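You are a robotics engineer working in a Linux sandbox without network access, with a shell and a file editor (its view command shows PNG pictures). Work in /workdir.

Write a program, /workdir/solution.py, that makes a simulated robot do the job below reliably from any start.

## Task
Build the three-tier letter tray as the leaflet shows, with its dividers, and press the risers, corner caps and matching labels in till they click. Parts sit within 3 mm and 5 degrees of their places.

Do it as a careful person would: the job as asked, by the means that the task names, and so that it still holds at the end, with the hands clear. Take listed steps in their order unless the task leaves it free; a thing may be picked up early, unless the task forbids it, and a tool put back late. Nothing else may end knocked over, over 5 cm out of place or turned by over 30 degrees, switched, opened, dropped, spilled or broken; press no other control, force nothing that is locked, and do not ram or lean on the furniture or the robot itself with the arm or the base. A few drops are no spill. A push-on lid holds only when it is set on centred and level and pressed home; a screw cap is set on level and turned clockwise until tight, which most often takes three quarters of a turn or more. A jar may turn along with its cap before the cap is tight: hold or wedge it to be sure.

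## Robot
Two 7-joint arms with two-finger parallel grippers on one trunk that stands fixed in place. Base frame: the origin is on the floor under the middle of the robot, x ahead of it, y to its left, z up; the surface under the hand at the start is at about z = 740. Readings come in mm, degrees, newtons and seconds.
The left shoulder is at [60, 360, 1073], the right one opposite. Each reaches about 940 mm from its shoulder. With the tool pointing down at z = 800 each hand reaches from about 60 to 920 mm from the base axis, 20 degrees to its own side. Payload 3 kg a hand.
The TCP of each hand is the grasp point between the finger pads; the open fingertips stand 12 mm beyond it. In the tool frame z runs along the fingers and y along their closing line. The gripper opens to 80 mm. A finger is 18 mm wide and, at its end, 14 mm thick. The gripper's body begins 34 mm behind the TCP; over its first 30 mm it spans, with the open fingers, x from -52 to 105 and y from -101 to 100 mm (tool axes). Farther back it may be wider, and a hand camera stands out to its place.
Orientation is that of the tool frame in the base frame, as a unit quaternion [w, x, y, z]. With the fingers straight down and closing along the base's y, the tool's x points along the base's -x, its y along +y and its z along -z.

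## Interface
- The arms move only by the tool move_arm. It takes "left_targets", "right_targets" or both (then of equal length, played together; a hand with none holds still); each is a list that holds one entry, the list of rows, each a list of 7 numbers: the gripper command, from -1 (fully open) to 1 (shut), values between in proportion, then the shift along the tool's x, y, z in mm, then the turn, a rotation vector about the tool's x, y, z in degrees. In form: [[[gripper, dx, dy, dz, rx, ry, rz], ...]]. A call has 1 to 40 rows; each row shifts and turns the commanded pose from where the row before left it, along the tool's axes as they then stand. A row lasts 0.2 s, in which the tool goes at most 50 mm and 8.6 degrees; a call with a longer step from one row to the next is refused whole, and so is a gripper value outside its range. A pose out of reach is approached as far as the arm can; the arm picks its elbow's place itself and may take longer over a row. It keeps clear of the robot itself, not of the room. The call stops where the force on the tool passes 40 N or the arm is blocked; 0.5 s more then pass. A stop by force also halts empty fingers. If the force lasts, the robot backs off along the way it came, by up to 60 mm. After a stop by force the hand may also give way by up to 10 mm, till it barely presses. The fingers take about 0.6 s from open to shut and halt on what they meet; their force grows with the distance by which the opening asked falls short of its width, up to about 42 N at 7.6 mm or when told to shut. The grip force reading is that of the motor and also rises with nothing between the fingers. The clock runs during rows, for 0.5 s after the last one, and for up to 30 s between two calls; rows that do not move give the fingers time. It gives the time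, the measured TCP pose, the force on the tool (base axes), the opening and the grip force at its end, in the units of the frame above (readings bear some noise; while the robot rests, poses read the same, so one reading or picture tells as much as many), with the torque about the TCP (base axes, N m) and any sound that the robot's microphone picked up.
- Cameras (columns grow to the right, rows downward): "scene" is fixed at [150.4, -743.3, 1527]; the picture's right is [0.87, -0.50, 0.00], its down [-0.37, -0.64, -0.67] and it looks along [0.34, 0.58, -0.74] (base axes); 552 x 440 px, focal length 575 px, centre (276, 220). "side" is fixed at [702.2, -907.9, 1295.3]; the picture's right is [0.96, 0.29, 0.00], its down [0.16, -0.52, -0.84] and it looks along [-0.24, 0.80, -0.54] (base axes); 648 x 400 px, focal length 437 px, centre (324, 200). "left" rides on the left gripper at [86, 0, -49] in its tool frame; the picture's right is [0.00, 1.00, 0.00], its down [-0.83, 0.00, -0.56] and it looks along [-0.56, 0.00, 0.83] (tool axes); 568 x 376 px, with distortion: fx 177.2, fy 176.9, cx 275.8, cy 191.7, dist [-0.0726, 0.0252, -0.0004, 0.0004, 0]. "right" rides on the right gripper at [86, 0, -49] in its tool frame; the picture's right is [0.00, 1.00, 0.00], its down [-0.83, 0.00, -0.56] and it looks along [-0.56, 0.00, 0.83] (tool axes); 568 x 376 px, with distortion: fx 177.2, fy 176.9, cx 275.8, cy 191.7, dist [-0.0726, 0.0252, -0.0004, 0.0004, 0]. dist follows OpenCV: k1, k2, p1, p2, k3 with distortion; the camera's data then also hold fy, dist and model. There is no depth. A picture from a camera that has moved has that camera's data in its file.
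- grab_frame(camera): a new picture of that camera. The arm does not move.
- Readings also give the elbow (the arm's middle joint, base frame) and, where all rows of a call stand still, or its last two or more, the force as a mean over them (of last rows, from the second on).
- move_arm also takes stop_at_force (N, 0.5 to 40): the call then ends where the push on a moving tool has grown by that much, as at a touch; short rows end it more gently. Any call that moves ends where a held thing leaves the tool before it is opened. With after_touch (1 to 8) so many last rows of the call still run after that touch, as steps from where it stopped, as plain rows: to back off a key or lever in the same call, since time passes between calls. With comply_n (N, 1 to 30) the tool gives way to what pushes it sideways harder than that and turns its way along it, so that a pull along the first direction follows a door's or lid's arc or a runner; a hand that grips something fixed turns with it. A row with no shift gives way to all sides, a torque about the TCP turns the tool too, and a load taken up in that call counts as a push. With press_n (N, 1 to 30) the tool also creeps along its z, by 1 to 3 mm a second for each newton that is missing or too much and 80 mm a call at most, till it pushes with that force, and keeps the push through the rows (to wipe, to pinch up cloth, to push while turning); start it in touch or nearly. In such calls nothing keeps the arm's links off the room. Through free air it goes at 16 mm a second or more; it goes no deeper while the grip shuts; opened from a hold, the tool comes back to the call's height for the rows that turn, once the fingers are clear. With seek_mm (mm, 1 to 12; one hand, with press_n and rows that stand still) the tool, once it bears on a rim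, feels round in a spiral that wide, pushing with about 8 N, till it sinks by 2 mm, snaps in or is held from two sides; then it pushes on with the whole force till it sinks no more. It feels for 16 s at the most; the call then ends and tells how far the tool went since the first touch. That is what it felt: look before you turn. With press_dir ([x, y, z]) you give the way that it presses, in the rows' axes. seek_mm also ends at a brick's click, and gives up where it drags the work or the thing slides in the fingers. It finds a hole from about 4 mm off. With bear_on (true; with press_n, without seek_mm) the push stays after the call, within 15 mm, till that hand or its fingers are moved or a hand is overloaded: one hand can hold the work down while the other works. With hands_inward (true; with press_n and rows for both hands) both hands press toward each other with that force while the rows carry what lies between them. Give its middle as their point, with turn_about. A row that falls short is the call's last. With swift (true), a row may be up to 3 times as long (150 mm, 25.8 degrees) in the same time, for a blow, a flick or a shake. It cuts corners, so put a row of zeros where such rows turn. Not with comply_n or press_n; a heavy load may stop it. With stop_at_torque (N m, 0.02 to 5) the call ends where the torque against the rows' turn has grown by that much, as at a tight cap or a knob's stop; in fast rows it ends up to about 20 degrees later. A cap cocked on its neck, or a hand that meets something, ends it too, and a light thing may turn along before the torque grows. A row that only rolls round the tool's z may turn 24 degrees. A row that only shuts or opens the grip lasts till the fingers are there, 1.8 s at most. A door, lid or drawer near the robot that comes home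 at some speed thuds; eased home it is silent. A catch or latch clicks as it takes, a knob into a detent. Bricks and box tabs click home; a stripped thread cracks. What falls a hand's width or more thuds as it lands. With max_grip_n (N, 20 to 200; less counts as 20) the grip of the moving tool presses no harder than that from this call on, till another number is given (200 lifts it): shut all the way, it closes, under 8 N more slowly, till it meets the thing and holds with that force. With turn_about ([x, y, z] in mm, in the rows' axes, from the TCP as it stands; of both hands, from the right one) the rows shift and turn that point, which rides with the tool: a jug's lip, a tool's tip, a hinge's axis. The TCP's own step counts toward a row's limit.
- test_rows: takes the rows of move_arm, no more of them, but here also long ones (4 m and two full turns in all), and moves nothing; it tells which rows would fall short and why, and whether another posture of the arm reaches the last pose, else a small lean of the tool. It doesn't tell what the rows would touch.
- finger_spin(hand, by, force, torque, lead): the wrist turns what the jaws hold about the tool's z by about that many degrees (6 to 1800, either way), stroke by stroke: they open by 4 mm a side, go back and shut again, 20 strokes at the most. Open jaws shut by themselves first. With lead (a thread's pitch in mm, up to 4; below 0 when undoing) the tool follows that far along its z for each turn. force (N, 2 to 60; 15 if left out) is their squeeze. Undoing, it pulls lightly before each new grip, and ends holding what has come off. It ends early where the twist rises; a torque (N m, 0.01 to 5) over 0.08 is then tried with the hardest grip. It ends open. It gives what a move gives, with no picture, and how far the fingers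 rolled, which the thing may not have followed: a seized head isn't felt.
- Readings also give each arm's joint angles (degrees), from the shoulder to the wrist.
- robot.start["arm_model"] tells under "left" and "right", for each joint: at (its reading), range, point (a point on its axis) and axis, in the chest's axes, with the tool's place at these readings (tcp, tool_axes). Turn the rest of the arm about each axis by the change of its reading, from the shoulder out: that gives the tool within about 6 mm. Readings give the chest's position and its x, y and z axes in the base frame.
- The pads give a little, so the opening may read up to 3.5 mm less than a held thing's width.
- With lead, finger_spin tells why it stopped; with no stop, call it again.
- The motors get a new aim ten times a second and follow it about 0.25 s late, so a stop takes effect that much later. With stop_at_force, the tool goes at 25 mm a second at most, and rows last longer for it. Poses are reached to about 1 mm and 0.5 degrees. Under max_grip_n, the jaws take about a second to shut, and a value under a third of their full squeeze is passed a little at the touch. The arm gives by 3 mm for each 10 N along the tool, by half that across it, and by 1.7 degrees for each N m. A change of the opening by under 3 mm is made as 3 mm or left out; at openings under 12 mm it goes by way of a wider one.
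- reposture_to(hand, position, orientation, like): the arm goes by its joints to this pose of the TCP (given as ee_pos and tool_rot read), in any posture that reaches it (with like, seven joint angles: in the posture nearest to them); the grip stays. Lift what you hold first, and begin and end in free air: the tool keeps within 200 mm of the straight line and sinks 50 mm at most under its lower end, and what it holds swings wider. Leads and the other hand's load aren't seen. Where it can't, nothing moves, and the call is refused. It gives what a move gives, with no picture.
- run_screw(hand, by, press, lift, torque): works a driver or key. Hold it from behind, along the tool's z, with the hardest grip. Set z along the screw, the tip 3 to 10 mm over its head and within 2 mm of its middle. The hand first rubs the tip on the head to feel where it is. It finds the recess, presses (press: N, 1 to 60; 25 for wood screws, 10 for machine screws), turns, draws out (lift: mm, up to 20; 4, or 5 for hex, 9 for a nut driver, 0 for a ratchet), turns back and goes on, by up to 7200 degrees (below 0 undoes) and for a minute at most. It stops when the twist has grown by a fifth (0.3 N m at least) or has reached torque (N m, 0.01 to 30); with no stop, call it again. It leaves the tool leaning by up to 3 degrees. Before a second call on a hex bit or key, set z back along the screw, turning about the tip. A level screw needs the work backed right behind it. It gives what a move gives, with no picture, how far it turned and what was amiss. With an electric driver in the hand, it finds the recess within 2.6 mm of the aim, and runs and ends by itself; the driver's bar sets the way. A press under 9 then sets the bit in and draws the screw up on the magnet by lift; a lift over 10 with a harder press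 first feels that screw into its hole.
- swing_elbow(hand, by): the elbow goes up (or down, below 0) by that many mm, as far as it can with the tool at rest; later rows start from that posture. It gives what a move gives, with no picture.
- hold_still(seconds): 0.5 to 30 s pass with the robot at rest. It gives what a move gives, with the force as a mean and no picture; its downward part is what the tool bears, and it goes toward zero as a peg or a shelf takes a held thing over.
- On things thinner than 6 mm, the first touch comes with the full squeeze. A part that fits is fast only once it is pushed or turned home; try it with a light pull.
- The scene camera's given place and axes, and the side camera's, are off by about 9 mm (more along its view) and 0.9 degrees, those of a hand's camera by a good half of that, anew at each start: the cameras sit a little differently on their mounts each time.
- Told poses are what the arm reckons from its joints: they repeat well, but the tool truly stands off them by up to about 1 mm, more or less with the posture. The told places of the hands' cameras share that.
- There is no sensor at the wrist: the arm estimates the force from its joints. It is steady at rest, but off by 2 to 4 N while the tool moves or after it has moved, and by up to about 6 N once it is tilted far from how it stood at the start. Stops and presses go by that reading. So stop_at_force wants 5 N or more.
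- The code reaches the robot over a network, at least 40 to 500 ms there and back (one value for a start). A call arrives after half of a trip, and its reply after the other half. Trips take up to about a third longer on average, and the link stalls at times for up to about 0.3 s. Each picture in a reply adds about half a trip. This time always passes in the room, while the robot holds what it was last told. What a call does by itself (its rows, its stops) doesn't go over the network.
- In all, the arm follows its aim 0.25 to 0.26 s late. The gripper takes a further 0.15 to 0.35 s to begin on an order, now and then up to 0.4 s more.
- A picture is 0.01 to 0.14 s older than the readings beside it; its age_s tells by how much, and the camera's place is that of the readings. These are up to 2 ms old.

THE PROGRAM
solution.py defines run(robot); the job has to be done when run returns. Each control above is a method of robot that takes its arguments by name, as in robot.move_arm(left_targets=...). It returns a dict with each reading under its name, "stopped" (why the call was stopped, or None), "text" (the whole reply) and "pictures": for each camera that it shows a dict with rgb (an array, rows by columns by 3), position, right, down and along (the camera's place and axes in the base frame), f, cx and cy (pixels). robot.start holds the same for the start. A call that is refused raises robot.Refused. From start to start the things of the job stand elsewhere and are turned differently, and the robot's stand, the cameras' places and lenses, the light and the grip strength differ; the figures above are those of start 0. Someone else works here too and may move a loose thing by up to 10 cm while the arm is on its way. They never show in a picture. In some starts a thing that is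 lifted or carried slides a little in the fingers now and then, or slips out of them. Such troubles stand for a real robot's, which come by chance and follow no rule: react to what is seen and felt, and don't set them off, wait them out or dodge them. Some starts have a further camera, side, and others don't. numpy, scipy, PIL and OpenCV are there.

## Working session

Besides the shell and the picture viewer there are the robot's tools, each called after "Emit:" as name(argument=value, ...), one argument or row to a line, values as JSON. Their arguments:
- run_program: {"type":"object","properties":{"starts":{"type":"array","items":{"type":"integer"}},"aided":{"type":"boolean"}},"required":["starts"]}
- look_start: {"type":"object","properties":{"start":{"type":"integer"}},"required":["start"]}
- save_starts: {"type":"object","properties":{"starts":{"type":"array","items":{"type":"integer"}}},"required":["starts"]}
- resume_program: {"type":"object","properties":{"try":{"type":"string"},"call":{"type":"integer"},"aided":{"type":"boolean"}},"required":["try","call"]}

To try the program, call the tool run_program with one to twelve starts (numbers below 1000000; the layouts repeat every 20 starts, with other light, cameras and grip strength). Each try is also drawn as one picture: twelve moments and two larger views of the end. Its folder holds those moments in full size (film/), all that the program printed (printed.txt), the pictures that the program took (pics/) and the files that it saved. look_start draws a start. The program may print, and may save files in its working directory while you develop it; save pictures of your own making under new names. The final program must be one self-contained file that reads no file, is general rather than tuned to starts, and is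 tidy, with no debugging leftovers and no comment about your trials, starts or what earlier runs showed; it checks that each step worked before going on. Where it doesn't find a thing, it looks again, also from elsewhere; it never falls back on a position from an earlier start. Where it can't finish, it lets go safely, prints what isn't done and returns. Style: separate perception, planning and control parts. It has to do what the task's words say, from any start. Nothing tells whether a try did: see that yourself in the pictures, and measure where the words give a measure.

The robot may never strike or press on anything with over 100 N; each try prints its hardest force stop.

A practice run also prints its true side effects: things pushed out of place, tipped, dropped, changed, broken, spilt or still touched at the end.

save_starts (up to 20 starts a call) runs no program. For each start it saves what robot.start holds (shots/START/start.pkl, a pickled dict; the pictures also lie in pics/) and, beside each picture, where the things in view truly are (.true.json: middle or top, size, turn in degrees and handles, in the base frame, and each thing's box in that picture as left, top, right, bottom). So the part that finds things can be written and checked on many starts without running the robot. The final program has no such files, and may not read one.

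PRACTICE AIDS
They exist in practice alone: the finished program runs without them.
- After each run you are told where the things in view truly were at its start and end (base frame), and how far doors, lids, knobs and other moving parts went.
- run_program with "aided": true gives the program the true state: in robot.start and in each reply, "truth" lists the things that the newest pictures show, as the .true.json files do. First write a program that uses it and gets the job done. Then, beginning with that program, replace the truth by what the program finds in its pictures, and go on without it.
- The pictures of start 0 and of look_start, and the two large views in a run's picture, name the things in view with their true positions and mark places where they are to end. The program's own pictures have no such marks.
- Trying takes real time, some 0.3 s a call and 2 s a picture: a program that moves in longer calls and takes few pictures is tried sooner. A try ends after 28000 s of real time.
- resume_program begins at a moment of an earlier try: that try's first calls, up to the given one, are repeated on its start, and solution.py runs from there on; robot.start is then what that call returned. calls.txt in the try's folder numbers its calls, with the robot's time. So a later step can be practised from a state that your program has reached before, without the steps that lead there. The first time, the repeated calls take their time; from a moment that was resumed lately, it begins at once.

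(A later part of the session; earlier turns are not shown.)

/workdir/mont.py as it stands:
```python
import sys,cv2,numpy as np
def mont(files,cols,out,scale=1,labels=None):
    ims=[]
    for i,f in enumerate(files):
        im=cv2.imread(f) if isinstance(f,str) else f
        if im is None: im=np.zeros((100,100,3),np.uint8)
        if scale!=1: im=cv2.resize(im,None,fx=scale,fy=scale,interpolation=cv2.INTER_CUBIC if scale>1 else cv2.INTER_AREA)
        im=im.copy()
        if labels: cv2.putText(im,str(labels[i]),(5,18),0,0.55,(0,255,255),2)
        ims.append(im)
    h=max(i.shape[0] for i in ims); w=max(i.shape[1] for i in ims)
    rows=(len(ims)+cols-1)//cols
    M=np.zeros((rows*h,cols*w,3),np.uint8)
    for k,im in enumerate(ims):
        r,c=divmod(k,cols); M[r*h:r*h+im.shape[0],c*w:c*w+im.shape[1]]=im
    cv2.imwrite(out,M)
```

View /workdir/v/a.png

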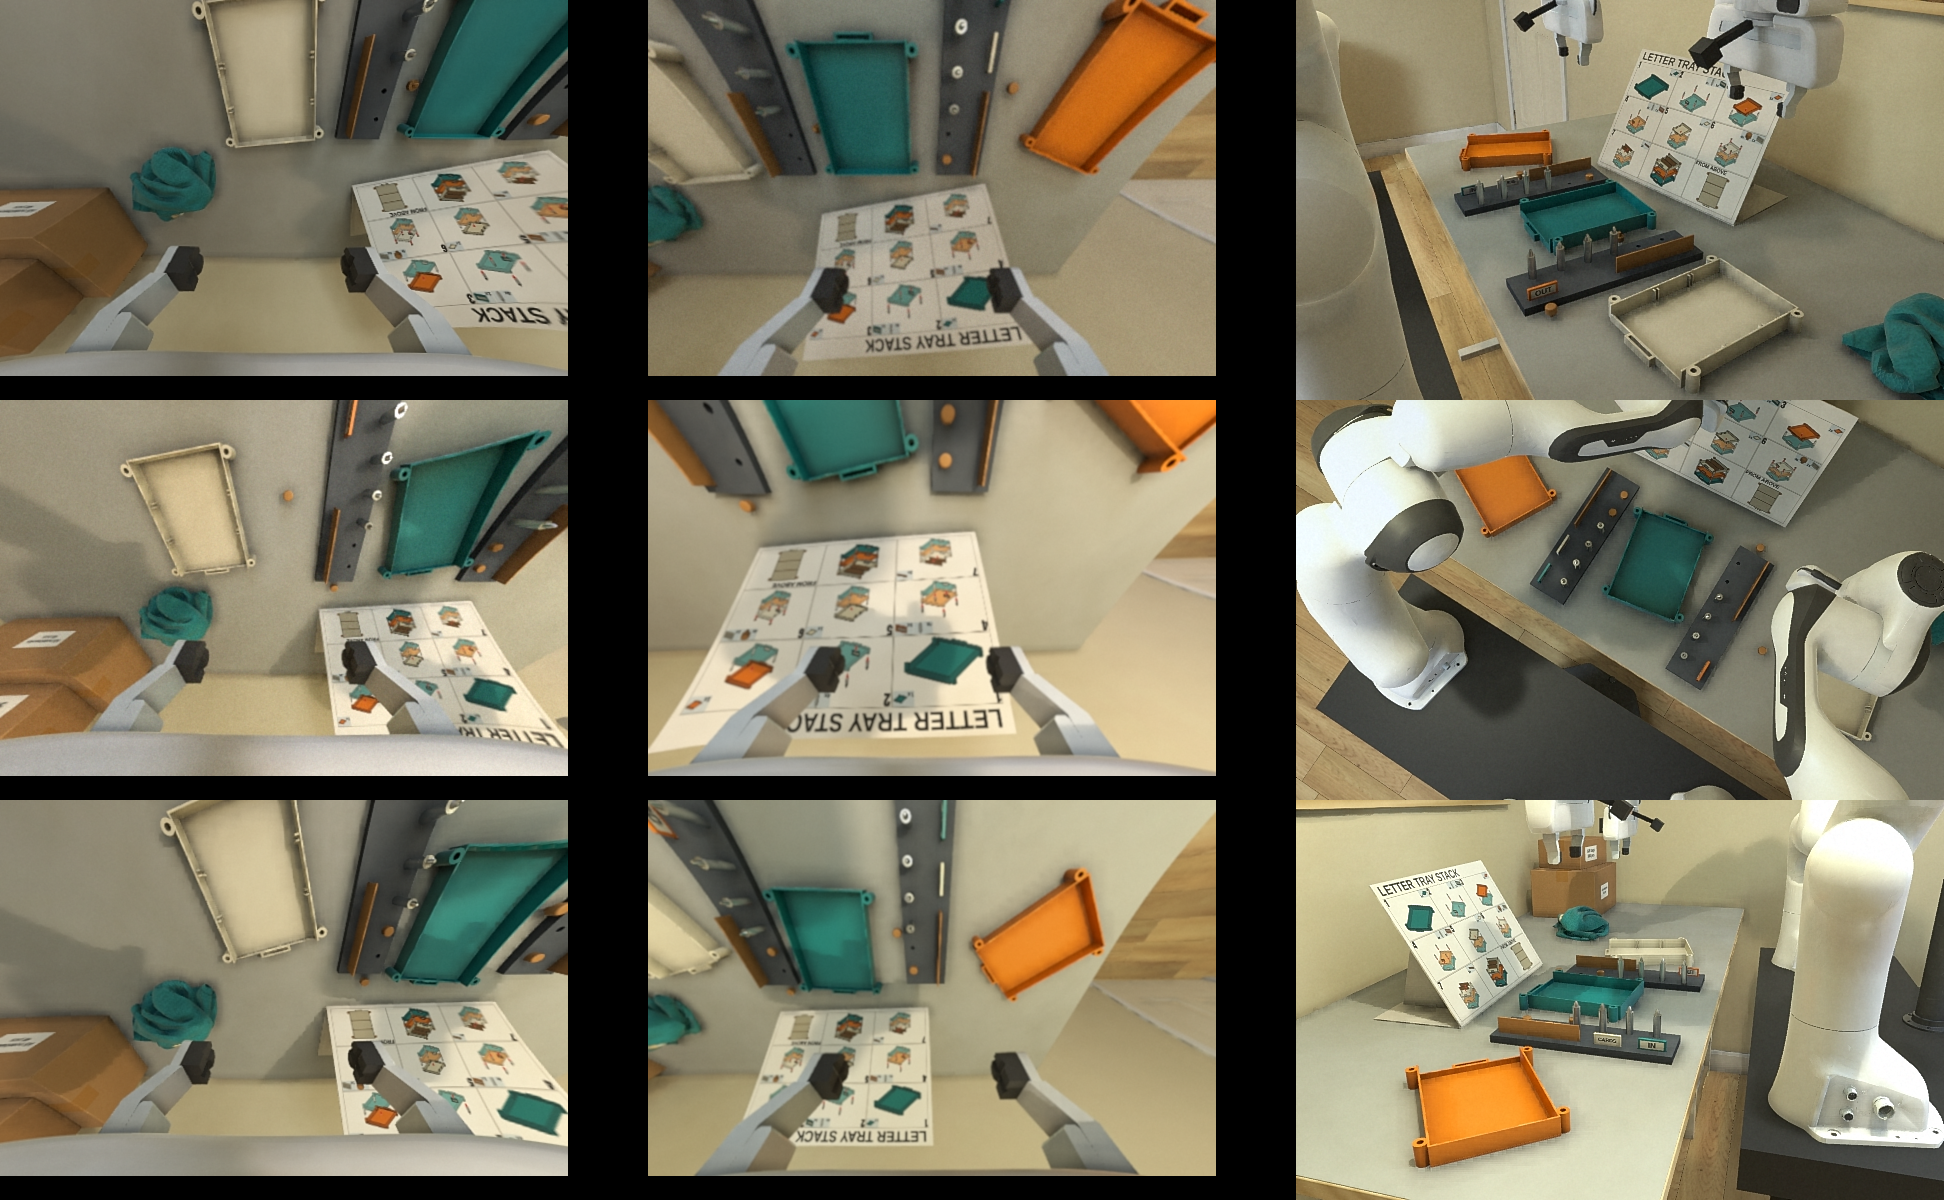

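```bash
cd /workdir; mkdir -p dev; cat > dev/lib0.py <<'E'
import numpy as np, time, pickle, cv2
from scipy.spatial.transform import Rotation as Rot
def quat2R(q): return Rot.from_quat([q[1],q[2],q[3],q[0]]).as_matrix()
def R2quat(R):
    q=Rot.from_matrix(R).as_quat(); return [float(q[3]),float(q[0]),float(q[1]),float(q[2])]
DOWN=np.diag([-1.,1,-1])
def Rz(a): return Rot.from_euler('z',a,degrees=True).as_matrix()
def Ry(a): return Rot.from_euler('y',a,degrees=True).as_matrix()
def Rx(a): return Rot.from_euler('x',a,degrees=True).as_matrix()
def down(yaw=0,pitch=0,roll=0): return Rz(yaw)@DOWN@Ry(pitch)@Rx(roll)
class Arm:
    def __init__(s,robot,side):
        s.r=robot; s.side=side; s.g=-1; s.last=robot.start; s.read(robot.start); s.n=0
    def read(s,rep):
        s.last=rep; s.p=np.array(rep[s.side+'_ee_pos'],float); s.R=quat2R(rep[s.side+'_tool_rot'])
        s.f=np.array(rep[s.side+'_force']); s.open=rep[s.side+'_opening']
    def rows(s,p0,R0,p,R,step=45,astep=8,g=None):
        g=s.g if g is None else g
        rv=Rot.from_matrix(R0.T@R).as_rotvec(degrees=True)
        n=int(max(1,np.ceil(np.linalg.norm(p-p0)/step),np.ceil(np.linalg.norm(rv)/astep)))
        out=[];Rc=R0
        for i in range(n):
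            d=Rc.T@((p-p0)/n)
            out.append([float(g),*map(float,d),*map(float,rv/n)])
            Rc=Rc@Rot.from_rotvec(rv/n,degrees=True).as_matrix()
        return out
    def send(s,rows,**kw):
        t=time.time()
        rep=s.r.move_arm(**{s.side+'_targets':[rows]},**kw); s.read(rep)
        print(s.side,len(rows),'rows t=%.1f'%rep['time_s'],s.p,np.round(Rot.from_matrix(s.R@DOWN).as_rotvec(degrees=True),2),'F',s.f,'T',rep[s.side+'_ft_torque'],'open',s.open,rep[s.side+'_gripper_force'],rep['stopped'],[ (k,v) for k,v in rep.items() if 'sound' in k],'real %.1f'%(time.time()-t))
        return rep
    def go(s,p,R=None,step=45,hold=0,**kw):
        R=s.R if R is None else R
        rows=s.rows(s.p,s.R,np.array(p,float),R,step)+[[s.g,0,0,0,0,0,0]]*hold
        for i in range(0,len(rows),40): rep=s.send(rows[i:i+40],**kw)
        return rep
    def grip(s,mm,**kw):
        s.g=float(np.clip(1-mm/40,-1,1)); return s.send([[s.g,0,0,0,0,0,0]],**kw)
    def snap(s,name,cam=None):
        t=time.time()
        rep=s.r.grab_frame(camera=cam or s.side)
        pic=rep['pictures'][cam or s.side]
        pickle.dump(dict(pic=pic,p=s.p,R=s.R,open=s.open,truth=rep.get('truth')),open(name+'.pkl','wb'))
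        print('snap',name,'real %.1f'%(time.time()-t))
        return rep
E
cat > dev/e1.py <<'E'
def run(robot):
    L=Arm(robot,'left'); Rr=Arm(robot,'right')
    print([a for a in dir(robot) if not a.startswith('__')])
    rep=L.go([500,150,950],down(0))
    print(rep['text']); print(rep.keys(), rep['pictures'].keys())
    rep=L.snap('a0'); print(rep.keys()); print(rep['text'])
    Rr.go([450,-400,1000],down(0))
    L.go([470,-30,880],down(0)); L.snap('a1')
    L.go([430,-30,830],down(0)); L.snap('a2')
    L.go([430,-30,795],down(0)); L.snap('a3')
    L.go([440,40,830],down(0)); L.snap('a4')
    L.go([440,40,880],down(0))
    L.go([340,150,840],down(0)); L.snap('a5')
    L.go([340,150,880],down(0))
    L.go([420,150,840],down(-90)); L.snap('a6')
    L.go([520,150,840],down(-90)); L.snap('a7')
    L.go([620,150,840],down(-90)); L.snap('a8')
    L.go([550,350,880],down(-45)); L.snap('a9')
    L.go([550,350,950],down(0))
    Rr.go([430,-414,900],down(0)); Rr.snap('b0')
    Rr.go([430,-414,830],down(0)); Rr.snap('b1')
    Rr.go([451,-414,800],down(90)); Rr.snap('b2')
    Rr.go([451,-414,860],down(0))
    Rr.go([451,-320,800],down(-90)); Rr.snap('b3')
    Rr.go([451,-320,900],down(-90))
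    Rr.go([720,-30,1100],down(0,60)); Rr.snap('b4') if 0 else None
E
sed -i '$d' dev/e1.py; cat dev/lib0.py dev/e1.py > solution.py
```

```text
(no output)
```

Emit:
run_program(
  starts=[0],
  aided=true,
)

```text
start 0: the program ran to its end; ended at 49 s after 34 calls; force stops 0; side effects: none; picture: runs/003_start0/film.png
truly, at the start (base frame, mm): teal letter tray middle [540.0, -30.0, 756.0], turned -90.0 degrees; orange letter tray middle [617.0, 400.0, 755.0], turned 33.0 degrees; cream letter tray middle [451.0, -414.0, 755.0], turned -173.0 degrees; tray divider middle [578.0, 177.0, 765.0], turned 0.0 degrees; tray divider middle [578.0, -237.0, 765.0], turned 0.0 degrees; aluminium riser middle [375.0, 123.0, 777.0], turned -90.0 degrees; aluminium riser middle [375.0, -183.0, 777.0], turned -90.0 degrees; aluminium riser middle [425.0, 123.0, 777.0], turned -90.0 degrees; aluminium riser middle [425.0, -183.0, 777.0], turned -90.0 degrees; teal label tab middle [372.0, 177.0, 760.0], turned 0.0 degrees; aluminium riser middle [475.0, 123.0, 777.0], turned -90.0 degrees; aluminium riser middle [475.0, -183.0, 777.0], turned -90.0 degrees; aluminium riser middle [525.0, 123.0, 777.0], turned -90.0 degrees; aluminium riser middle [525.0, -183.0, 777.0], turned -90.0 degrees; orange label tab middle [372.0, -237.0, 760.0], turned 0.0 degrees; corner cap middle [575.0, 123.0, 756.0], turned -90.0 degrees
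truly, at the end (base frame, mm): teal letter tray middle [540.0, -30.0, 756.0], turned -90.0 degrees; orange letter tray middle [617.0, 400.0, 755.0], turned 33.0 degrees; cream letter tray middle [451.0, -414.0, 755.0], turned -173.0 degrees; tray divider middle [578.0, 177.0, 765.0], turned 0.0 degrees; tray divider middle [578.0, -237.0, 765.0], turned 0.0 degrees; aluminium riser middle [375.0, 123.0, 777.0], turned -90.0 degrees; aluminium riser middle [375.0, -183.0, 777.0], turned -90.0 degrees; aluminium riser middle [425.0, 123.0, 777.0], turned -90.0 degrees; aluminium riser middle [425.0, -183.0, 777.0], turned -90.0 degrees; teal label tab middle [372.0, 177.0, 760.0], turned 0.0 degrees; aluminium riser middle [475.0, 123.0, 777.0], turned -90.0 degrees; aluminium riser middle [475.0, -183.0, 777.0], turned -90.0 degrees; aluminium riser middle [525.0, 123.0, 777.0], turned -90.0 degrees; aluminium riser middle [525.0, -183.0, 777.0], turned -90.0 degrees; orange label tab middle [372.0, -237.0, 760.0], turned 0.0 degrees; corner cap middle [575.0, 123.0, 756.0], turned -90.0 degrees
.5
snap a1 real 0.6
left 2 rows t=9.1 [429.8 -30.2 830.5] [ 0.   -0.34 -0.11] F [-0.5  1.9  1.3] T [-0.39, -0.11, 0.09] open 80.0 0.1 None [] real 0.5
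snap a2 real 0.4
left 1 rows t=10.8 [430.  -30.  794.7] [ 0.23  0.23 -0.11] F [ 0.5 -0.1 -0.8] T [-0.13, -0.04, 0.17] open 80.0 0.0 None [] real 0.3
snap a3 real 0.4
left 2 rows t=12.7 [440.   39.4 829.7] [-0.11 -0.11 -0.11] F [ 1.4 -1.4 -2.3] T [-0.01, 0.22, 0.07] open 80.0 0.0 None [] real 0.3
snap a4 real 0.4
left 2 rows t=14.6 [440.   40.9 880. ] [ 0.    0.   -0.11] F [-1.  -1.5 -1.6] T [-0.04, -0.06, -0.05] open 80.0 0.0 None [] real 0.3
left 4 rows t=16.3 [339.  148.5 839.9] [-0.23 -0.11  0.46] F [ 0.8  0.9 -0.1] T [-0.21, -0.02, 0.06] open 80.0 0.0 None [] real 0.3
snap a5 real 0.5
left 1 rows t=18.1 [340.5 150.2 880.8] [ 0.    0.   -0.11] F [-0.1  1.6 -0.9] T [-0.25, -0.05, 0.14] open 80.0 0.0 None [] real 0.3
left 12 rows t=21.4 [419.6 150.2 839.7] [ -0.     0.51 -90.16] F [-0.8  1.9  0. ] T [-0.25, -0.06, 0.13] open 80.0 0.0 None [] real 0.7
snap a6 real 0.5
left 3 rows t=23.6 [520.4 149.9 839.6] [ -0.     0.13 -90.08] F [-0.8 -1.5  1.6] T [0.1, 0.11, 0.0] open 80.0 0.0 None [] real 0.3
snap a7 real 0.5
left 3 rows t=25.8 [619.9 150.4 840.5] [ -0.13  -0.   -90.  ] F [ 0.   1.8 -1.2] T [-0.18, 0.1, 0.19] open 80.0 0.0 None [] real 0.4
snap a8 real 0.4
left 6 rows t=28.7 [547.9 349.9 879.4] [  0.12  -0.35 -44.56] F [-0.3 -0.5  0.6] T [0.0, -0.02, 0.1] open 80.0 0.0 None [] real 0.5
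snap a9 real 0.5
left 6 rows t=31.4 [550.7 350.3 950.3] [ 0.11 -0.23  0.  ] F [ 0.7  1.6 -2.1] T [-0.13, 0.15, 0.01] open 80.0 0.1 None [] real 0.5
right 3 rows t=32.9 [ 430.3 -413.7  901.4] [-0.11 -0.11  0.  ] F [-0.4 -0.2  0.5] T [0.06, -0.1, -0.14] open 80.0 0.0 None [] real 0.3
snap b0 real 0.5
right 2 rows t=34.9 [ 430.1 -413.8  829.3] [-0.11 -0.11  0.11] F [-1.2 -1.2 -0.6] T [0.12, -0.16, -0.08] open 80.0 0.1 None [] real 0.3
snap b1 real 0.5
right 12 rows t=38.8 [ 451.5 -414.6  800.7] [ 0.13 -0.13 90.16] F [-1.2 -1.  -1.1] T [0.15, -0.21, -0.05] open 80.0 0.0 None [] real 0.8
snap b2 real 0.6
right 12 rows t=43.0 [ 450.  -413.7  858.7] [-0.23 -0.11 -0.46] F [-0.1 -1.1 -1.3] T [0.26, -0.1, 0.01] open 80.0 0.2 None [] real 0.7
right 12 rows t=46.4 [ 450.8 -319.7  800.2] [ -0.38   0.25 -90.  ] F [ 0.2 -1.3  0.7] T [0.12, -0.03, -0.05] open 80.0 0.1 None [] real 0.8
snap b3 real 0.5
right 3 rows t=48.7 [ 449.7 -320.8  900.3] [  0.51  -0.13 -89.84] F [ 0.5 -1.9 -1.4] T [0.22, -0.01, -0.16] open 80.0 0.0 None [] real 0.4
```

```bash
cd /workdir; ls runs/003_start0 runs/003_start0/*/ | head -90; head -70 runs/003_start0/printed.txt | cut -c1-600; head -5 runs/003_start0/calls.txt
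```

```text
runs/003_start0:
a0.pkl
a1.pkl
a2.pkl
a3.pkl
a4.pkl
a5.pkl
a6.pkl
a7.pkl
a8.pkl
a9.pkl
b0.pkl
b1.pkl
b2.pkl
b3.pkl
calls.txt
film
film.png
pics
printed.txt
solution.py

runs/003_start0/film/:
00_0s.png
01_6s.png
02_13s.png
03_13s.png
04_18s.png
05_24s.png
06_29s.png
07_35s.png
08_43s.png
09_43s.png
10_49s.png
11_49s.png

runs/003_start0/pics/:
000_left.json
000_left.png
000_right.json
000_right.png
000_scene.json
000_scene.png
000_side.json
000_side.png
002_left.json
002_left.png
006_left.json
006_left.png
008_left.json
008_left.png
010_left.json
010_left.png
013_left.json
013_left.png
016_left.json
016_left.png
020_left.json
020_left.png
023_left.json
023_left.png
025_left.json
025_left.png
028_left.json
028_left.png
031_right.json
031_right.png
034_right.json
034_right.png
036_right.json
036_right.png
040_right.json
040_right.png
['Refused', '_answer', '_n', 'start']
left 3 rows t=1.4 [500.3 150.  949.5] [ 0.   -0.23  0.  ] F [ 1.1 -0.8  2.7] T [-0.14, -0.01, -0.01] open 80.0 0.2 None [] real 0.3
time_s: 1.4
left_ee_pos: [500.3, 150.0, 949.5]
left_tool_rot: [0.002, 0.0, 1.0, 0.0]
left_force: [1.1, -0.8, 2.7]
left_ft_torque: [-0.14, -0.01, -0.01]
left_opening: 80.0
left_gripper_force: 0.2
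left_joint angles: [19.8, 0.1, 5.8, 138.4, -0.1, 41.4, 25.6]
left_elbow: [135.1, 324.1, 1389.1]
right_ee_pos: [432.2, -278.8, 1072.2]
right_tool_rot: [0.0, 0.0, 1.0, 0.0]
right_force: [-0.2, 0.1, 0.1]
right_ft_torque: [0.07, 0.0, -0.02]
right_opening: 80.0
right_gripper_force: 0.0
right_joint angles: [7.6, -29.7, 4.4, 147.8, 2.5, 61.8, 10.2]
right_elbow: [-24.9, -364.8, 1388.0]
left joints allow a turn about the tool's z of: [230.0, -90.0]
chest position: [-0.1, 0.0, 1073.0]
chest axes: [[1.0, 0.0, 0.0], [0.0, 1.0, 0.0], [0.0, 0.0, 1.0]]
dict_keys(['stopped', 'text', 'time_s', 'left_ee_pos', 'left_tool_rot', 'left_force', 'left_ft_torque', 'left_opening', 'left_gripper_force', 'left_joint angles', 'left_elbow', 'right_ee_pos', 'right_tool_rot', 'right_force', 'right_ft_torque', 'right_opening', 'right_gripper_force', 'right_joint angles', 'right_elbow', "left joints allow a turn about the tool's z of", 'chest position', 'chest axes', 'truth', 'pictures']) dict_keys([])
snap a0 real 0.5
dict_keys(['stopped', 'text', 'taken', 'truth', 'pictures'])
taken
right 4 rows t=3.7 [ 449.9 -401.1  999.4] [0.23 0.11 0.11] F [ 0.8 -0.3  0.5] T [0.16, -0.08, 0.02] open 80.0 0.0 None [] real 0.4
left 5 rows t=6.4 [469.9 -29.3 880.1] [-0.11  0.34  0.11] F [ 0.2 -0.2 -0.5] T [-0.17, -0.08, 0.01] open 80.0 0.0 None [] real 0.5
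snap a1 real 0.6
left 2 rows t=9.1 [429.8 -30.2 830.5] [ 0.   -0.34 -0.11] F [-0.5  1.9  1.3] T [-0.39, -0.11, 0.09] open 80.0 0.1 None [] real 0.5
snap a2 real 0.4
left 1 rows t=10.8 [430.  -30.  794.7] [ 0.23  0.23 -0.11] F [ 0.5 -0.1 -0.8] T [-0.13, -0.04, 0.17] open 80.0 0.0 None [] real 0.3
snap a3 real 0.4
left 2 rows t=12.7 [440.   39.4 829.7] [-0.11 -0.11 -0.11] F [ 1.4 -1.4 -2.3] T [-0.01, 0.22, 0.07] open 80.0 0.0 None [] real 0.3
snap a4 real 0.4
left 2 rows t=14.6 [440.   40.9 880. ] [ 0.    0.   -0.11] F [-1.  -1.5 -1.6] T [-0.04, -0.06, -0.05] open 80.0 0.0 None [] real 0.3
left 4 rows t=16.3 [339.  148.5 839.9] [-0.23 -0.11  0.46] F [ 0.8  0.9 -0.1] T [-0.21, -0.02, 0.06] open 80.0 0.0 None [] real 0.3
snap a5 real 0.5
left 1 rows t=18.1 [340.5 150.2 880.8] [ 0.    0.   -0.11] F [-0.1  1.6 -0.9] T [-0.25, -0.05, 0.14] open 80.0 0.0 None [] real 0.3
left 12 rows t=21.4 [419.6 150.2 839.7] [ -0.     0.51 -90.16] F [-0.8  1.9  0. ] T [-0.25, -0.06, 0.13] open 80.0 0.0 None [] real 0.7
snap a6 real 0.5
left 3 rows t=23.6 [520.4 149.9 839.6] [ -0.     0.13 -90.08] F [-0.8 -1.5  1.6] T [0.1, 0.11, 0.0] open 80.0 0.0 None [] real 0.3
snap a7 real 0.5
left 3 rows t=25.8 [619.9 150.4 840.5] [ -0.13  -0.   -90.  ] F [ 0.   1.8 -1.2] T [-0.18, 0.1, 0.19] open 80.0 0.0 None [] real 0.4
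snap a8 real 0.4
left 6 rows t=28.7 [547.9 349.9 879.4] [  0.12  -0.35 -44.56] F [-0.3 -0.5  0.6] T [0.0, -0.02, 0.1] open 80.0 0.0 None [] real 0.5
snap a9 real 0.5
left 6 rows t=31.4 [550.7 350.3 950.3] [ 0.11 -0.23  0.  ] F [ 0.7  1.6 -2.1] T [-0.13, 0.15, 0.01] open 80.0 0.1 None [] real 0.5
right 3 rows t=32.9 [ 430.3 -413.7  901.4] [-0.11 -0.11  0.  ] F [-0.4 -0.2  0.5] T [0.06, -0.1, -0.14] open 80.0 0.0 None [] real 0.3
snap b0 real 0.5
right 2 rows t=34.9 [ 430.1 -413.8  829.3] [-0.11 -0.11  0.11] F [-1.2 -1.2 -0.6] T [0.12, -0.16, -0.08] open 80.0 0.1 None [] real 0.3
snap b1 real 0.5
right 12 rows t=38.8 [ 451.5 -414.6  800.7] [ 0.13 -0.13 90.16] F [-1.2 -1.  -1.1] T [0.15, -0.21, -0.05] open 80.0 0.0 None [] real 0.8
snap b2 real 0.6
right 12 rows t=43.0 [ 450.  -413.7  858.7] [-0.23 -0.11 -0.46] F [-0.1 -1.1 -1.3] T [0.26, -0.1, 0.01] open 80.0 0.2 None [] real 0.7
right 12 rows t=46.4 [ 450.8 -319.7  800.2] [ -0.38   0.25 -90.  ] F [ 0.2 -1.3  0.7] T [0.12, -0.03, -0.05] open 80.0 0.1 None [] real 0.8
snap b3 real 0.5
right 3 rows t=48.7 [ 449.7 -320.8  900.3] [  0.51  -0.13 -89.84] F [ 0.5 -1.9 -1.4] T [0.22, -0.01, -0.16] open 80.0 0.0 None [] real 0.4
1 1.4 s move_arm
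2 1.8 s grab_frame
3 3.7 s move_arm
4 6.4 s move_arm
5 6.8 s grab_frame
```

```bash
cd /workdir; cat > show.py <<'E'
import sys,pickle,cv2,numpy as np
from mont import mont
def load(f): return pickle.load(open(f,'rb'))
def bgr(f): return np.ascontiguousarray(load(f)['pic']['rgb'][:,:,::-1])
if __name__=='__main__':
    run=sys.argv[1]; cols=int(sys.argv[2]); sc=float(sys.argv[3]); names=sys.argv[4:]
    mont([bgr(f'{run}/{n}.pkl') for n in names],cols,'v/a.png',scale=sc,labels=names)
E
python3 show.py runs/003_start0 2 1.7 a1 a2 a3 a4 a5 a6
```

```text
(no output)
```

View /workdir/v/a.png

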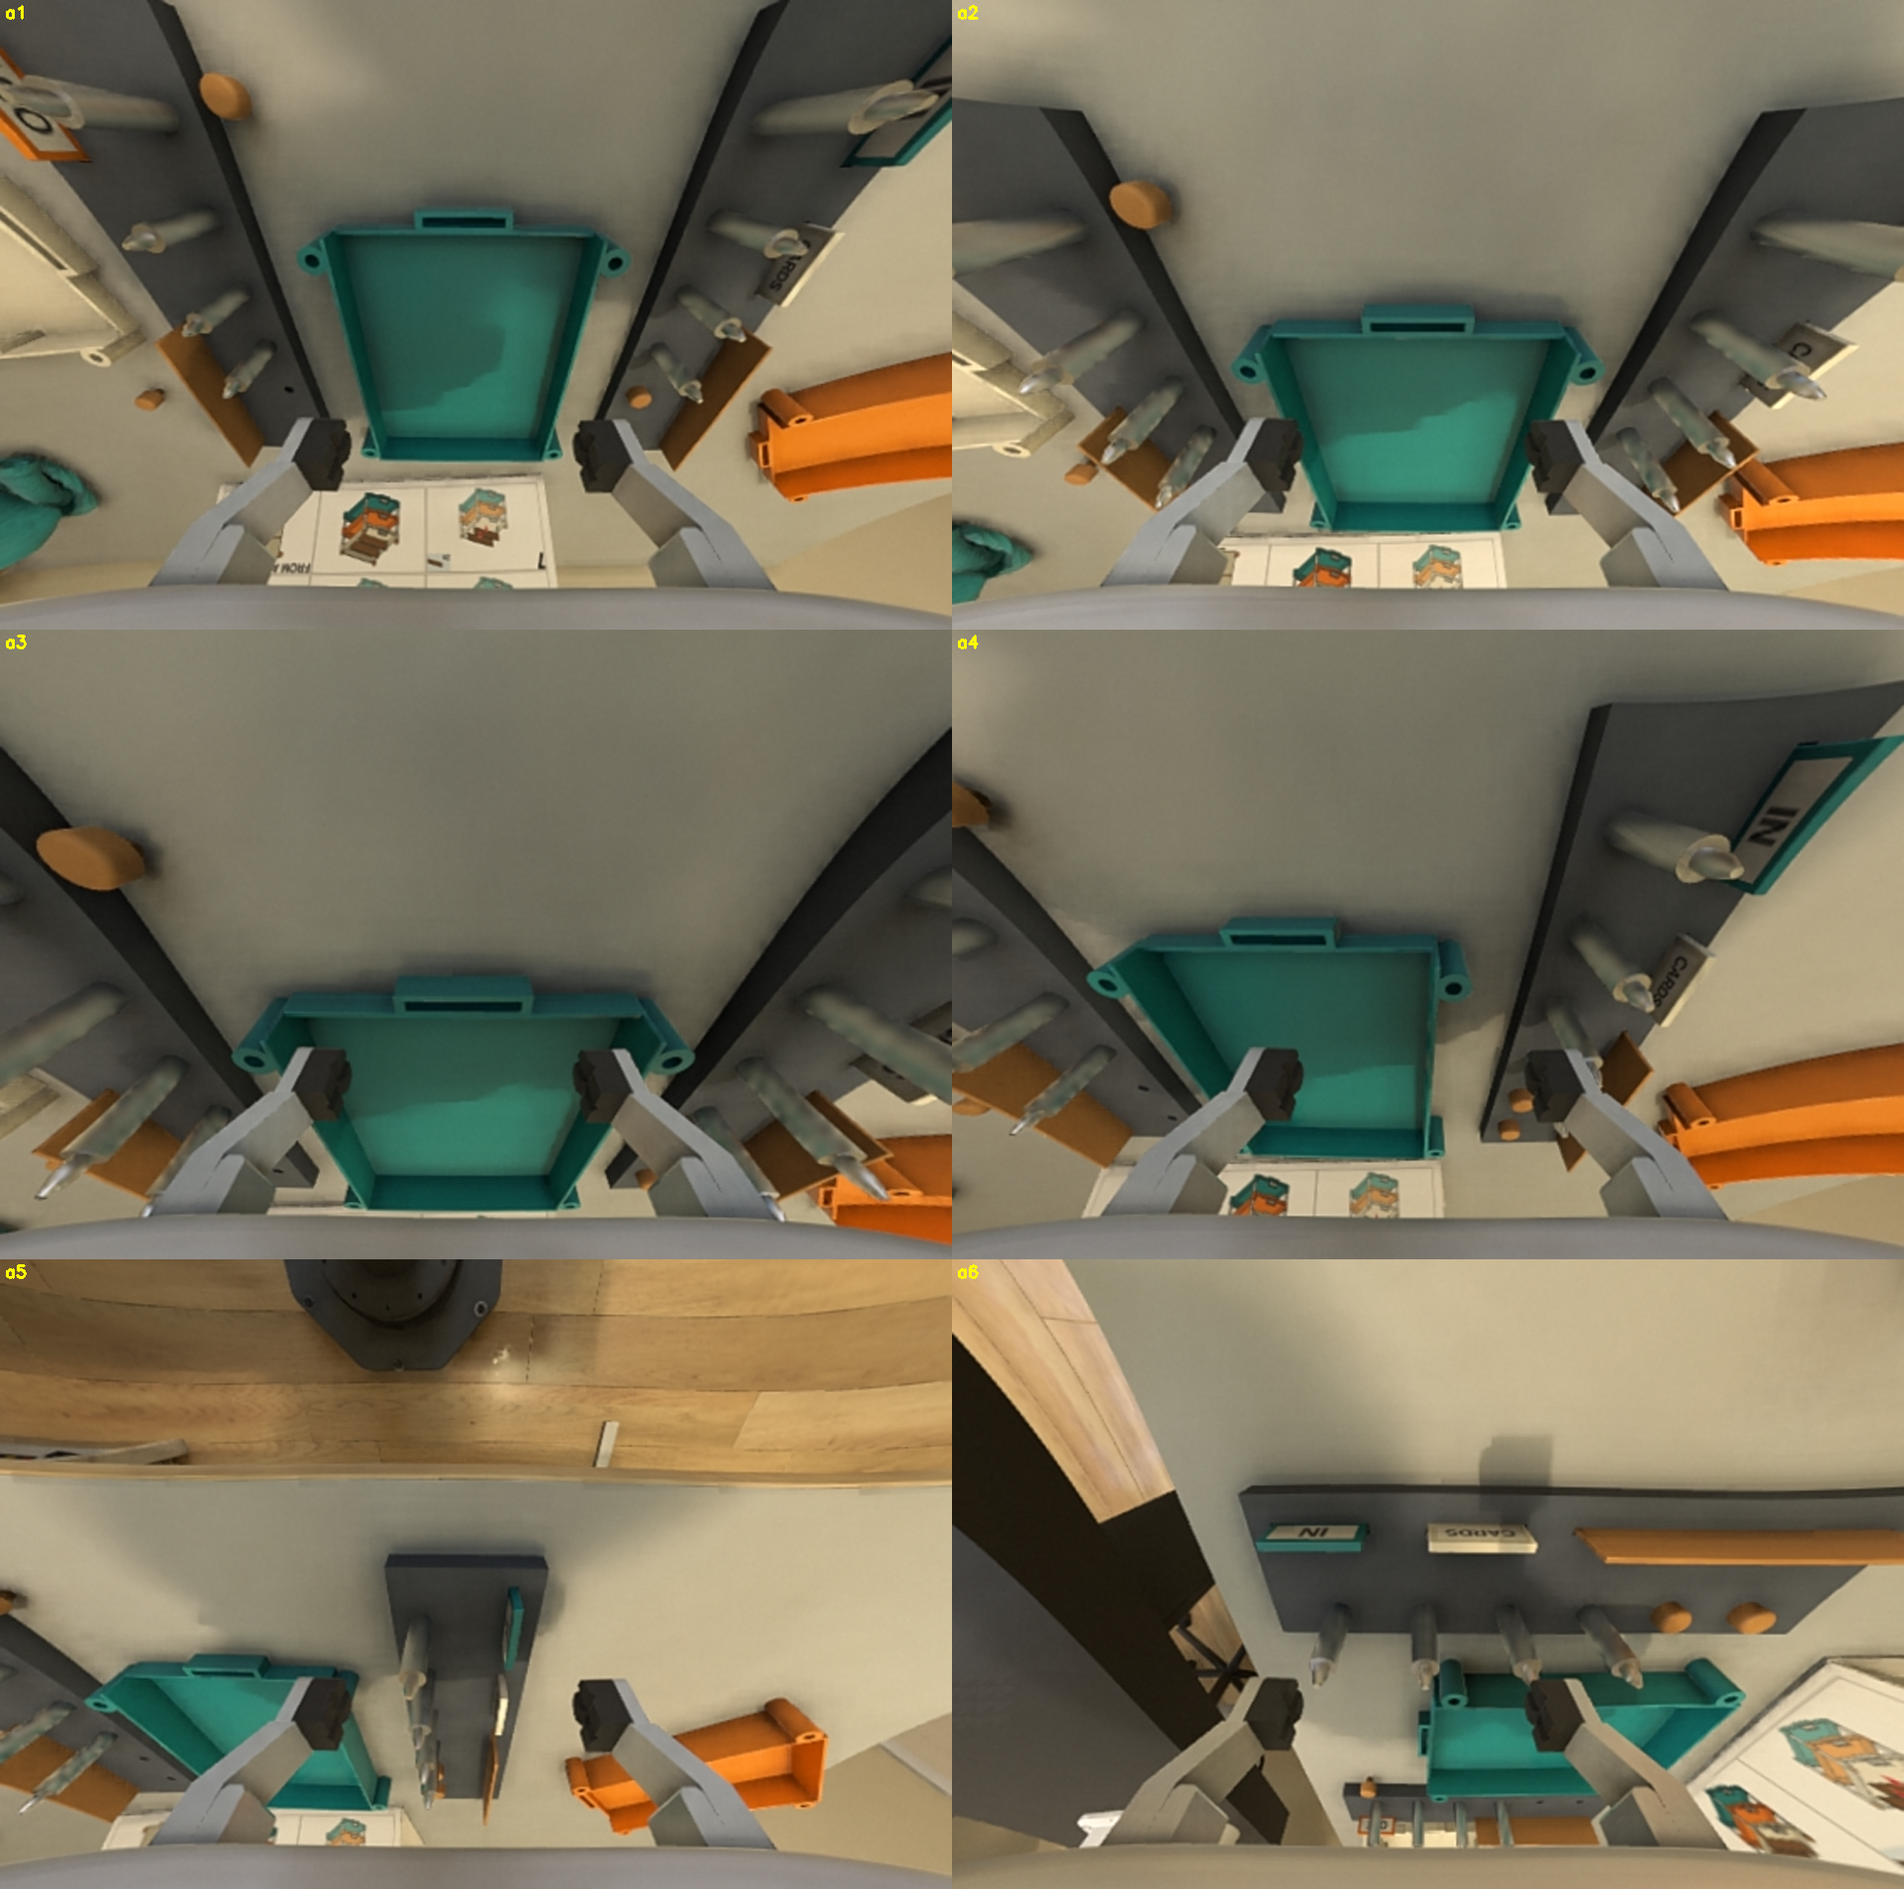

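```bash
cd /workdir; python3 show.py runs/003_start0 2 1.6 a8 a9 b0 b1 b2 b3
```

```text
(no output)
```

View /workdir/v/a.png

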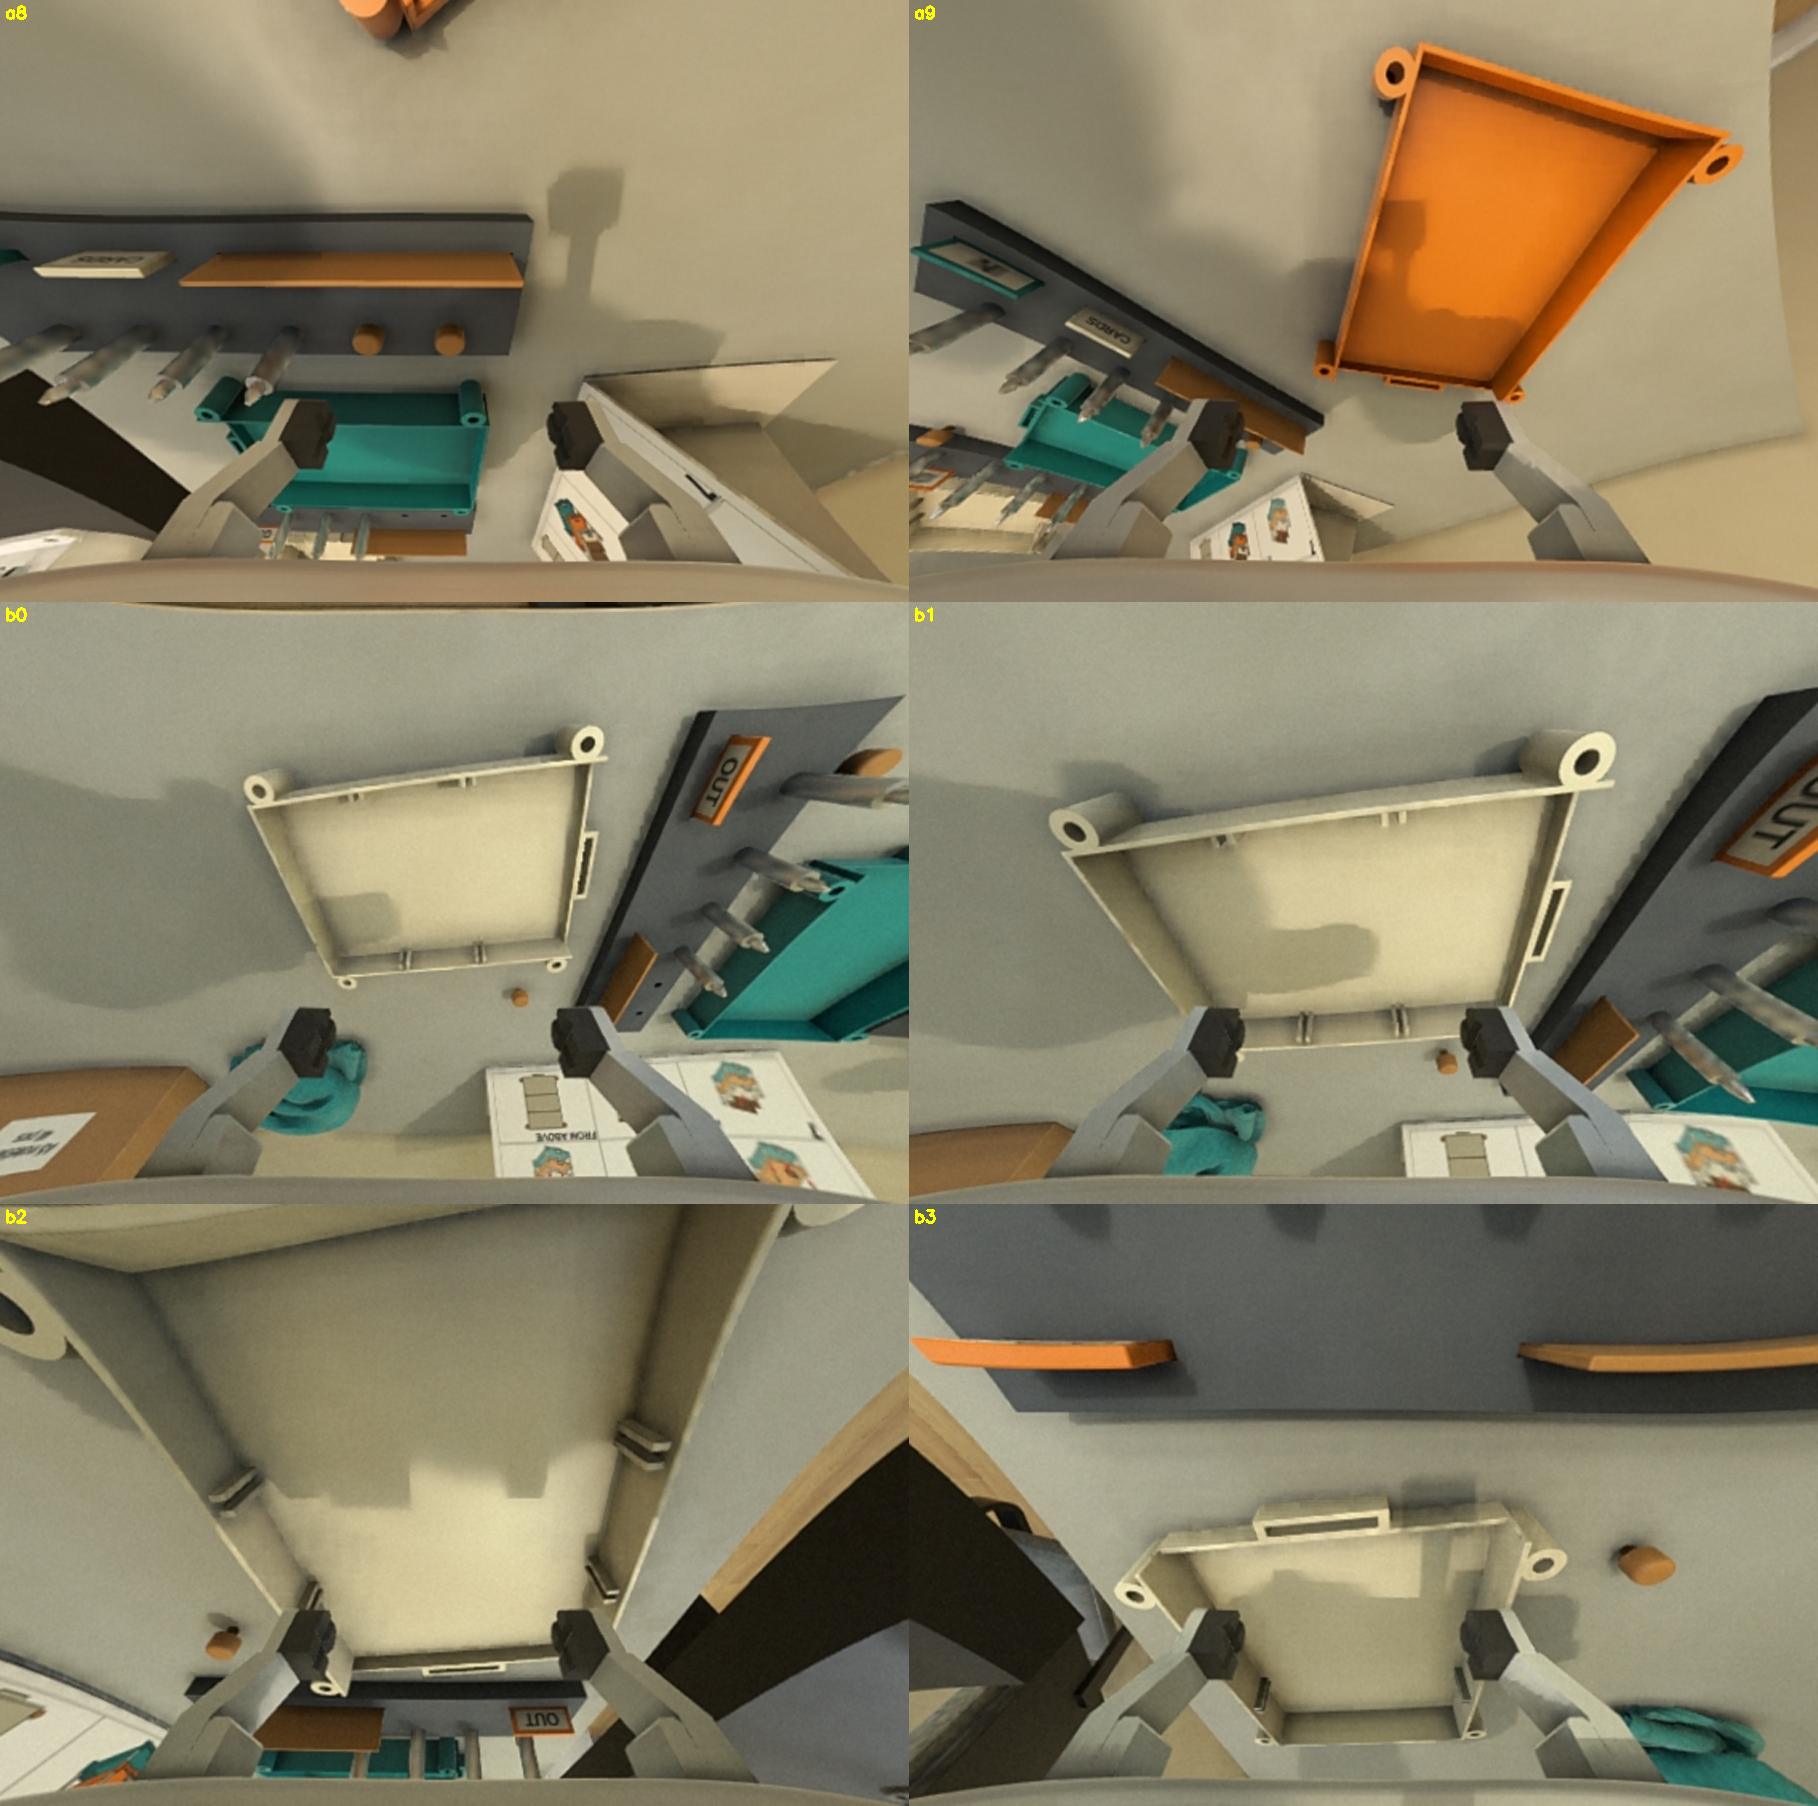

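```bash
cd /workdir; cat > t1.py <<'E'
from show import *
from scipy.spatial.transform import Rotation as Rot
np.set_printoptions(precision=3,suppress=True)
import glob
for f in sorted(glob.glob('runs/003_start0/*.pkl')):
    d=load(f); p=d['pic']
    Rc=np.stack([p['right'],p['down'],p['along']],1)
    Rm=d['R'].T@Rc
    print(f[-6:],d['R'].T@(p['position']-d['p']),Rm[:,0],Rm[:,2],p['age_s'])
from dev.lib0 import quat2R
for i in range(8):
    d=load(f'shots/{i}/start.pkl')
    for s in ('left','right'):
        p=d['pictures'][s]; R=quat2R(d[s+'_tool_rot']); Rm=R.T@np.stack([p['right'],p['down'],p['along']],1)
        am=d['arm_model'][s]
        print(i,s,R.T@(p['position']-d[s+'_ee_pos']),Rm[:,0],Rm[:,2], np.array(am['tcp'])+d['chest position']-d[s+'_ee_pos'])
E
python3 t1.py
```

```text
a0.pkl [ 86.307   0.8   -48.546] [-0.     1.    -0.001] [-0.561  0.001  0.828] 0.026
a1.pkl [ 86.49    0.676 -48.283] [-0.  1.  0.] [-0.565  0.     0.825] 0.026
a2.pkl [ 86.814   0.026 -48.022] [0.    1.    0.001] [-0.563 -0.001  0.827] 0.029
a3.pkl [ 86.493   0.919 -47.651] [0.    1.    0.001] [-0.565 -0.001  0.825] 0.042
a4.pkl [ 86.305   0.731 -48.274] [-0.     1.    -0.002] [-0.563  0.001  0.827] 0.048
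a5.pkl [ 86.103   0.296 -48.472] [-0.001  1.    -0.004] [-0.562  0.002  0.827] 0.027
a6.pkl [ 86.774  -0.419 -48.209] [ 0.002  1.    -0.003] [-0.564  0.004  0.826] 0.048
a7.pkl [ 86.866  -1.29  -47.876] [ 0.001  1.    -0.005] [-0.563  0.005  0.827] 0.045
a8.pkl [ 86.732  -0.968 -48.221] [ 0.001  1.    -0.007] [-0.563  0.006  0.826] 0.05
a9.pkl [ 86.53    0.793 -48.213] [-0.002  1.    -0.   ] [-0.564 -0.001  0.826] 0.032
b0.pkl [ 86.804   1.004 -47.876] [0.001 1.    0.002] [-0.564 -0.001  0.826] 0.027
b1.pkl [ 86.503   0.577 -47.974] [-0.002  1.     0.001] [-0.564 -0.002  0.826] 0.052
b2.pkl [ 84.961   0.941 -48.341] [-0.005  1.     0.002] [-0.561 -0.004  0.828] 0.025
b3.pkl [ 86.631  -0.645 -48.819] [ 0.004  1.    -0.003] [-0.561  0.004  0.828] 0.047
0 left [ 86.4     0.796 -47.899] [-0.     1.     0.001] [-0.565 -0.001  0.825] [ 0.1 -0.2 -0.1]
0 right [ 86.3   0.8 -48.5] [0.001 1.    0.001] [-0.564 -0.     0.826] [-0.2 -0.2  0.2]
1 left [ 86.301  -0.327 -48.2  ] [-0.     1.     0.001] [-0.563 -0.001  0.827] [ 0.3 -0.2  0.1]
1 right [ 86.501  -0.227 -48.6  ] [0.    1.    0.001] [-0.562 -0.001  0.827] [ 0.  -0.2  0.2]
2 left [ 85.901  -0.528 -48.1  ] [-0.002  1.     0.   ] [-0.562 -0.002  0.827] [ 0.2 -0.3  0. ]
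2 right [ 86.003  -0.472 -48.272] [-0.002  1.     0.001] [-0.562 -0.002  0.827] [-0.1 -0.2 -0.1]
3 left [ 86.8   0.1 -48.3] [-0.001  1.    -0.001] [-0.562 -0.     0.827] [ 0.1 -0.4  0. ]
3 right [ 86.7    -0.027 -48.3  ] [0. 1. 0.] [-0.562 -0.     0.827] [ 0.  -0.2 -0.2]
4 left [ 85.501  -0.229 -48.1  ] [-0.002  1.    -0.001] [-0.561 -0.001  0.828] [-0.3 -0.1  0. ]
4 right [ 85.2    -0.304 -48.201] [-0.001  1.     0.001] [-0.561 -0.001  0.828] [-0.2  0.   0. ]
5 left [ 85.5    -0.703 -48.302] [-0.001  1.     0.002] [-0.563 -0.002  0.826] [ 0.2 -0.2  0. ]
5 right [ 85.602  -0.829 -48.4  ] [-0.002  1.     0.001] [-0.563 -0.002  0.827] [-0.1 -0.3  0. ]
6 left [ 85.796  -0.5   -48.029] [-0.     1.    -0.001] [-0.562  0.001  0.827] [-0.1 -0.4 -0.2]
6 right [ 85.9    -1.003 -48.402] [-0.  1. -0.] [-0.561 -0.     0.828] [-0.3 -0.4 -0.1]
7 left [ 86.7  -0.4 -48.2] [ 0.     1.    -0.001] [-0.562  0.001  0.827] [-0.1 -0.1  0. ]
7 right [ 86.896  -0.8   -48.026] [ 0.001  1.    -0.001] [-0.563  0.001  0.827] [-0.1 -0.2 -0.2]
```

```bash
cd /workdir; cat > dev/e2.py <<'E'
def run(robot):
    L=Arm(robot,'left'); Rr=Arm(robot,'right')
    L.go([500,150,950],down(0))
    print('zero rows')
    for i in range(3): L.send([[-1,0,0,0,0,0,0]])
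    print('0.3 steps y')
    for i in range(6): L.send([[-1,0,0.3,0,0,0,0]])
    print('-0.3 steps y')
    for i in range(6): L.send([[-1,0,-0.3,0,0,0,0]])
    print('0.5 steps x')
    for i in range(4): L.send([[-1,0.5,0,0,0,0,0]])
    print('there and back')
    for i in range(3):
        L.send([[-1,0,40,0,0,0,0]]*2); L.send([[-1,0,-40,0,0,0,0]]*2)
    print('down in steps')
    for i in range(4): L.send([[-1,0,0,10,0,0,0]])
    print('down slowly')
    for i in range(2): L.send([[-1,0,0,2,0,0,0]]*10)
    for i in range(2): L.send([[-1,0,0,-2,0,0,0]]*10+[[-1,0,0,0,0,0,0]]*4)
    r=robot.hold_still(seconds=1); print(r['text'])
    L.go([500,250,950],down(0))
    for o in (80,60,40,30,20,14,8,0):
        L.grip(o); L.snap('f%d'%o)
    L.grip(80)
    # look at the right hand from the left one
    Rr.go([450,-100,950],down(0))
    L.go([450,200,980],down(-90,0)); 
    L.go([450,150,1000],down(-90,-45)); L.snap('h0'); L.snap('h0s','side'); L.snap('h0c','scene')
    Rr.go([450,-120,950],down(45)); L.snap('h1')
    Rr.go([450,-120,950],down(90)); L.snap('h2'); L.snap('h2s','side')
    Rr.go([450,-120,950],down(0)); 
    Rr.go([450,-150,950],down(-90)); L.snap('h3')
    print(robot.test_rows(left_targets=[[[-1,0,0,0,0,0,170]]]))
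E
cat dev/lib0.py dev/e2.py > solution.py
```

```text
(no output)
```

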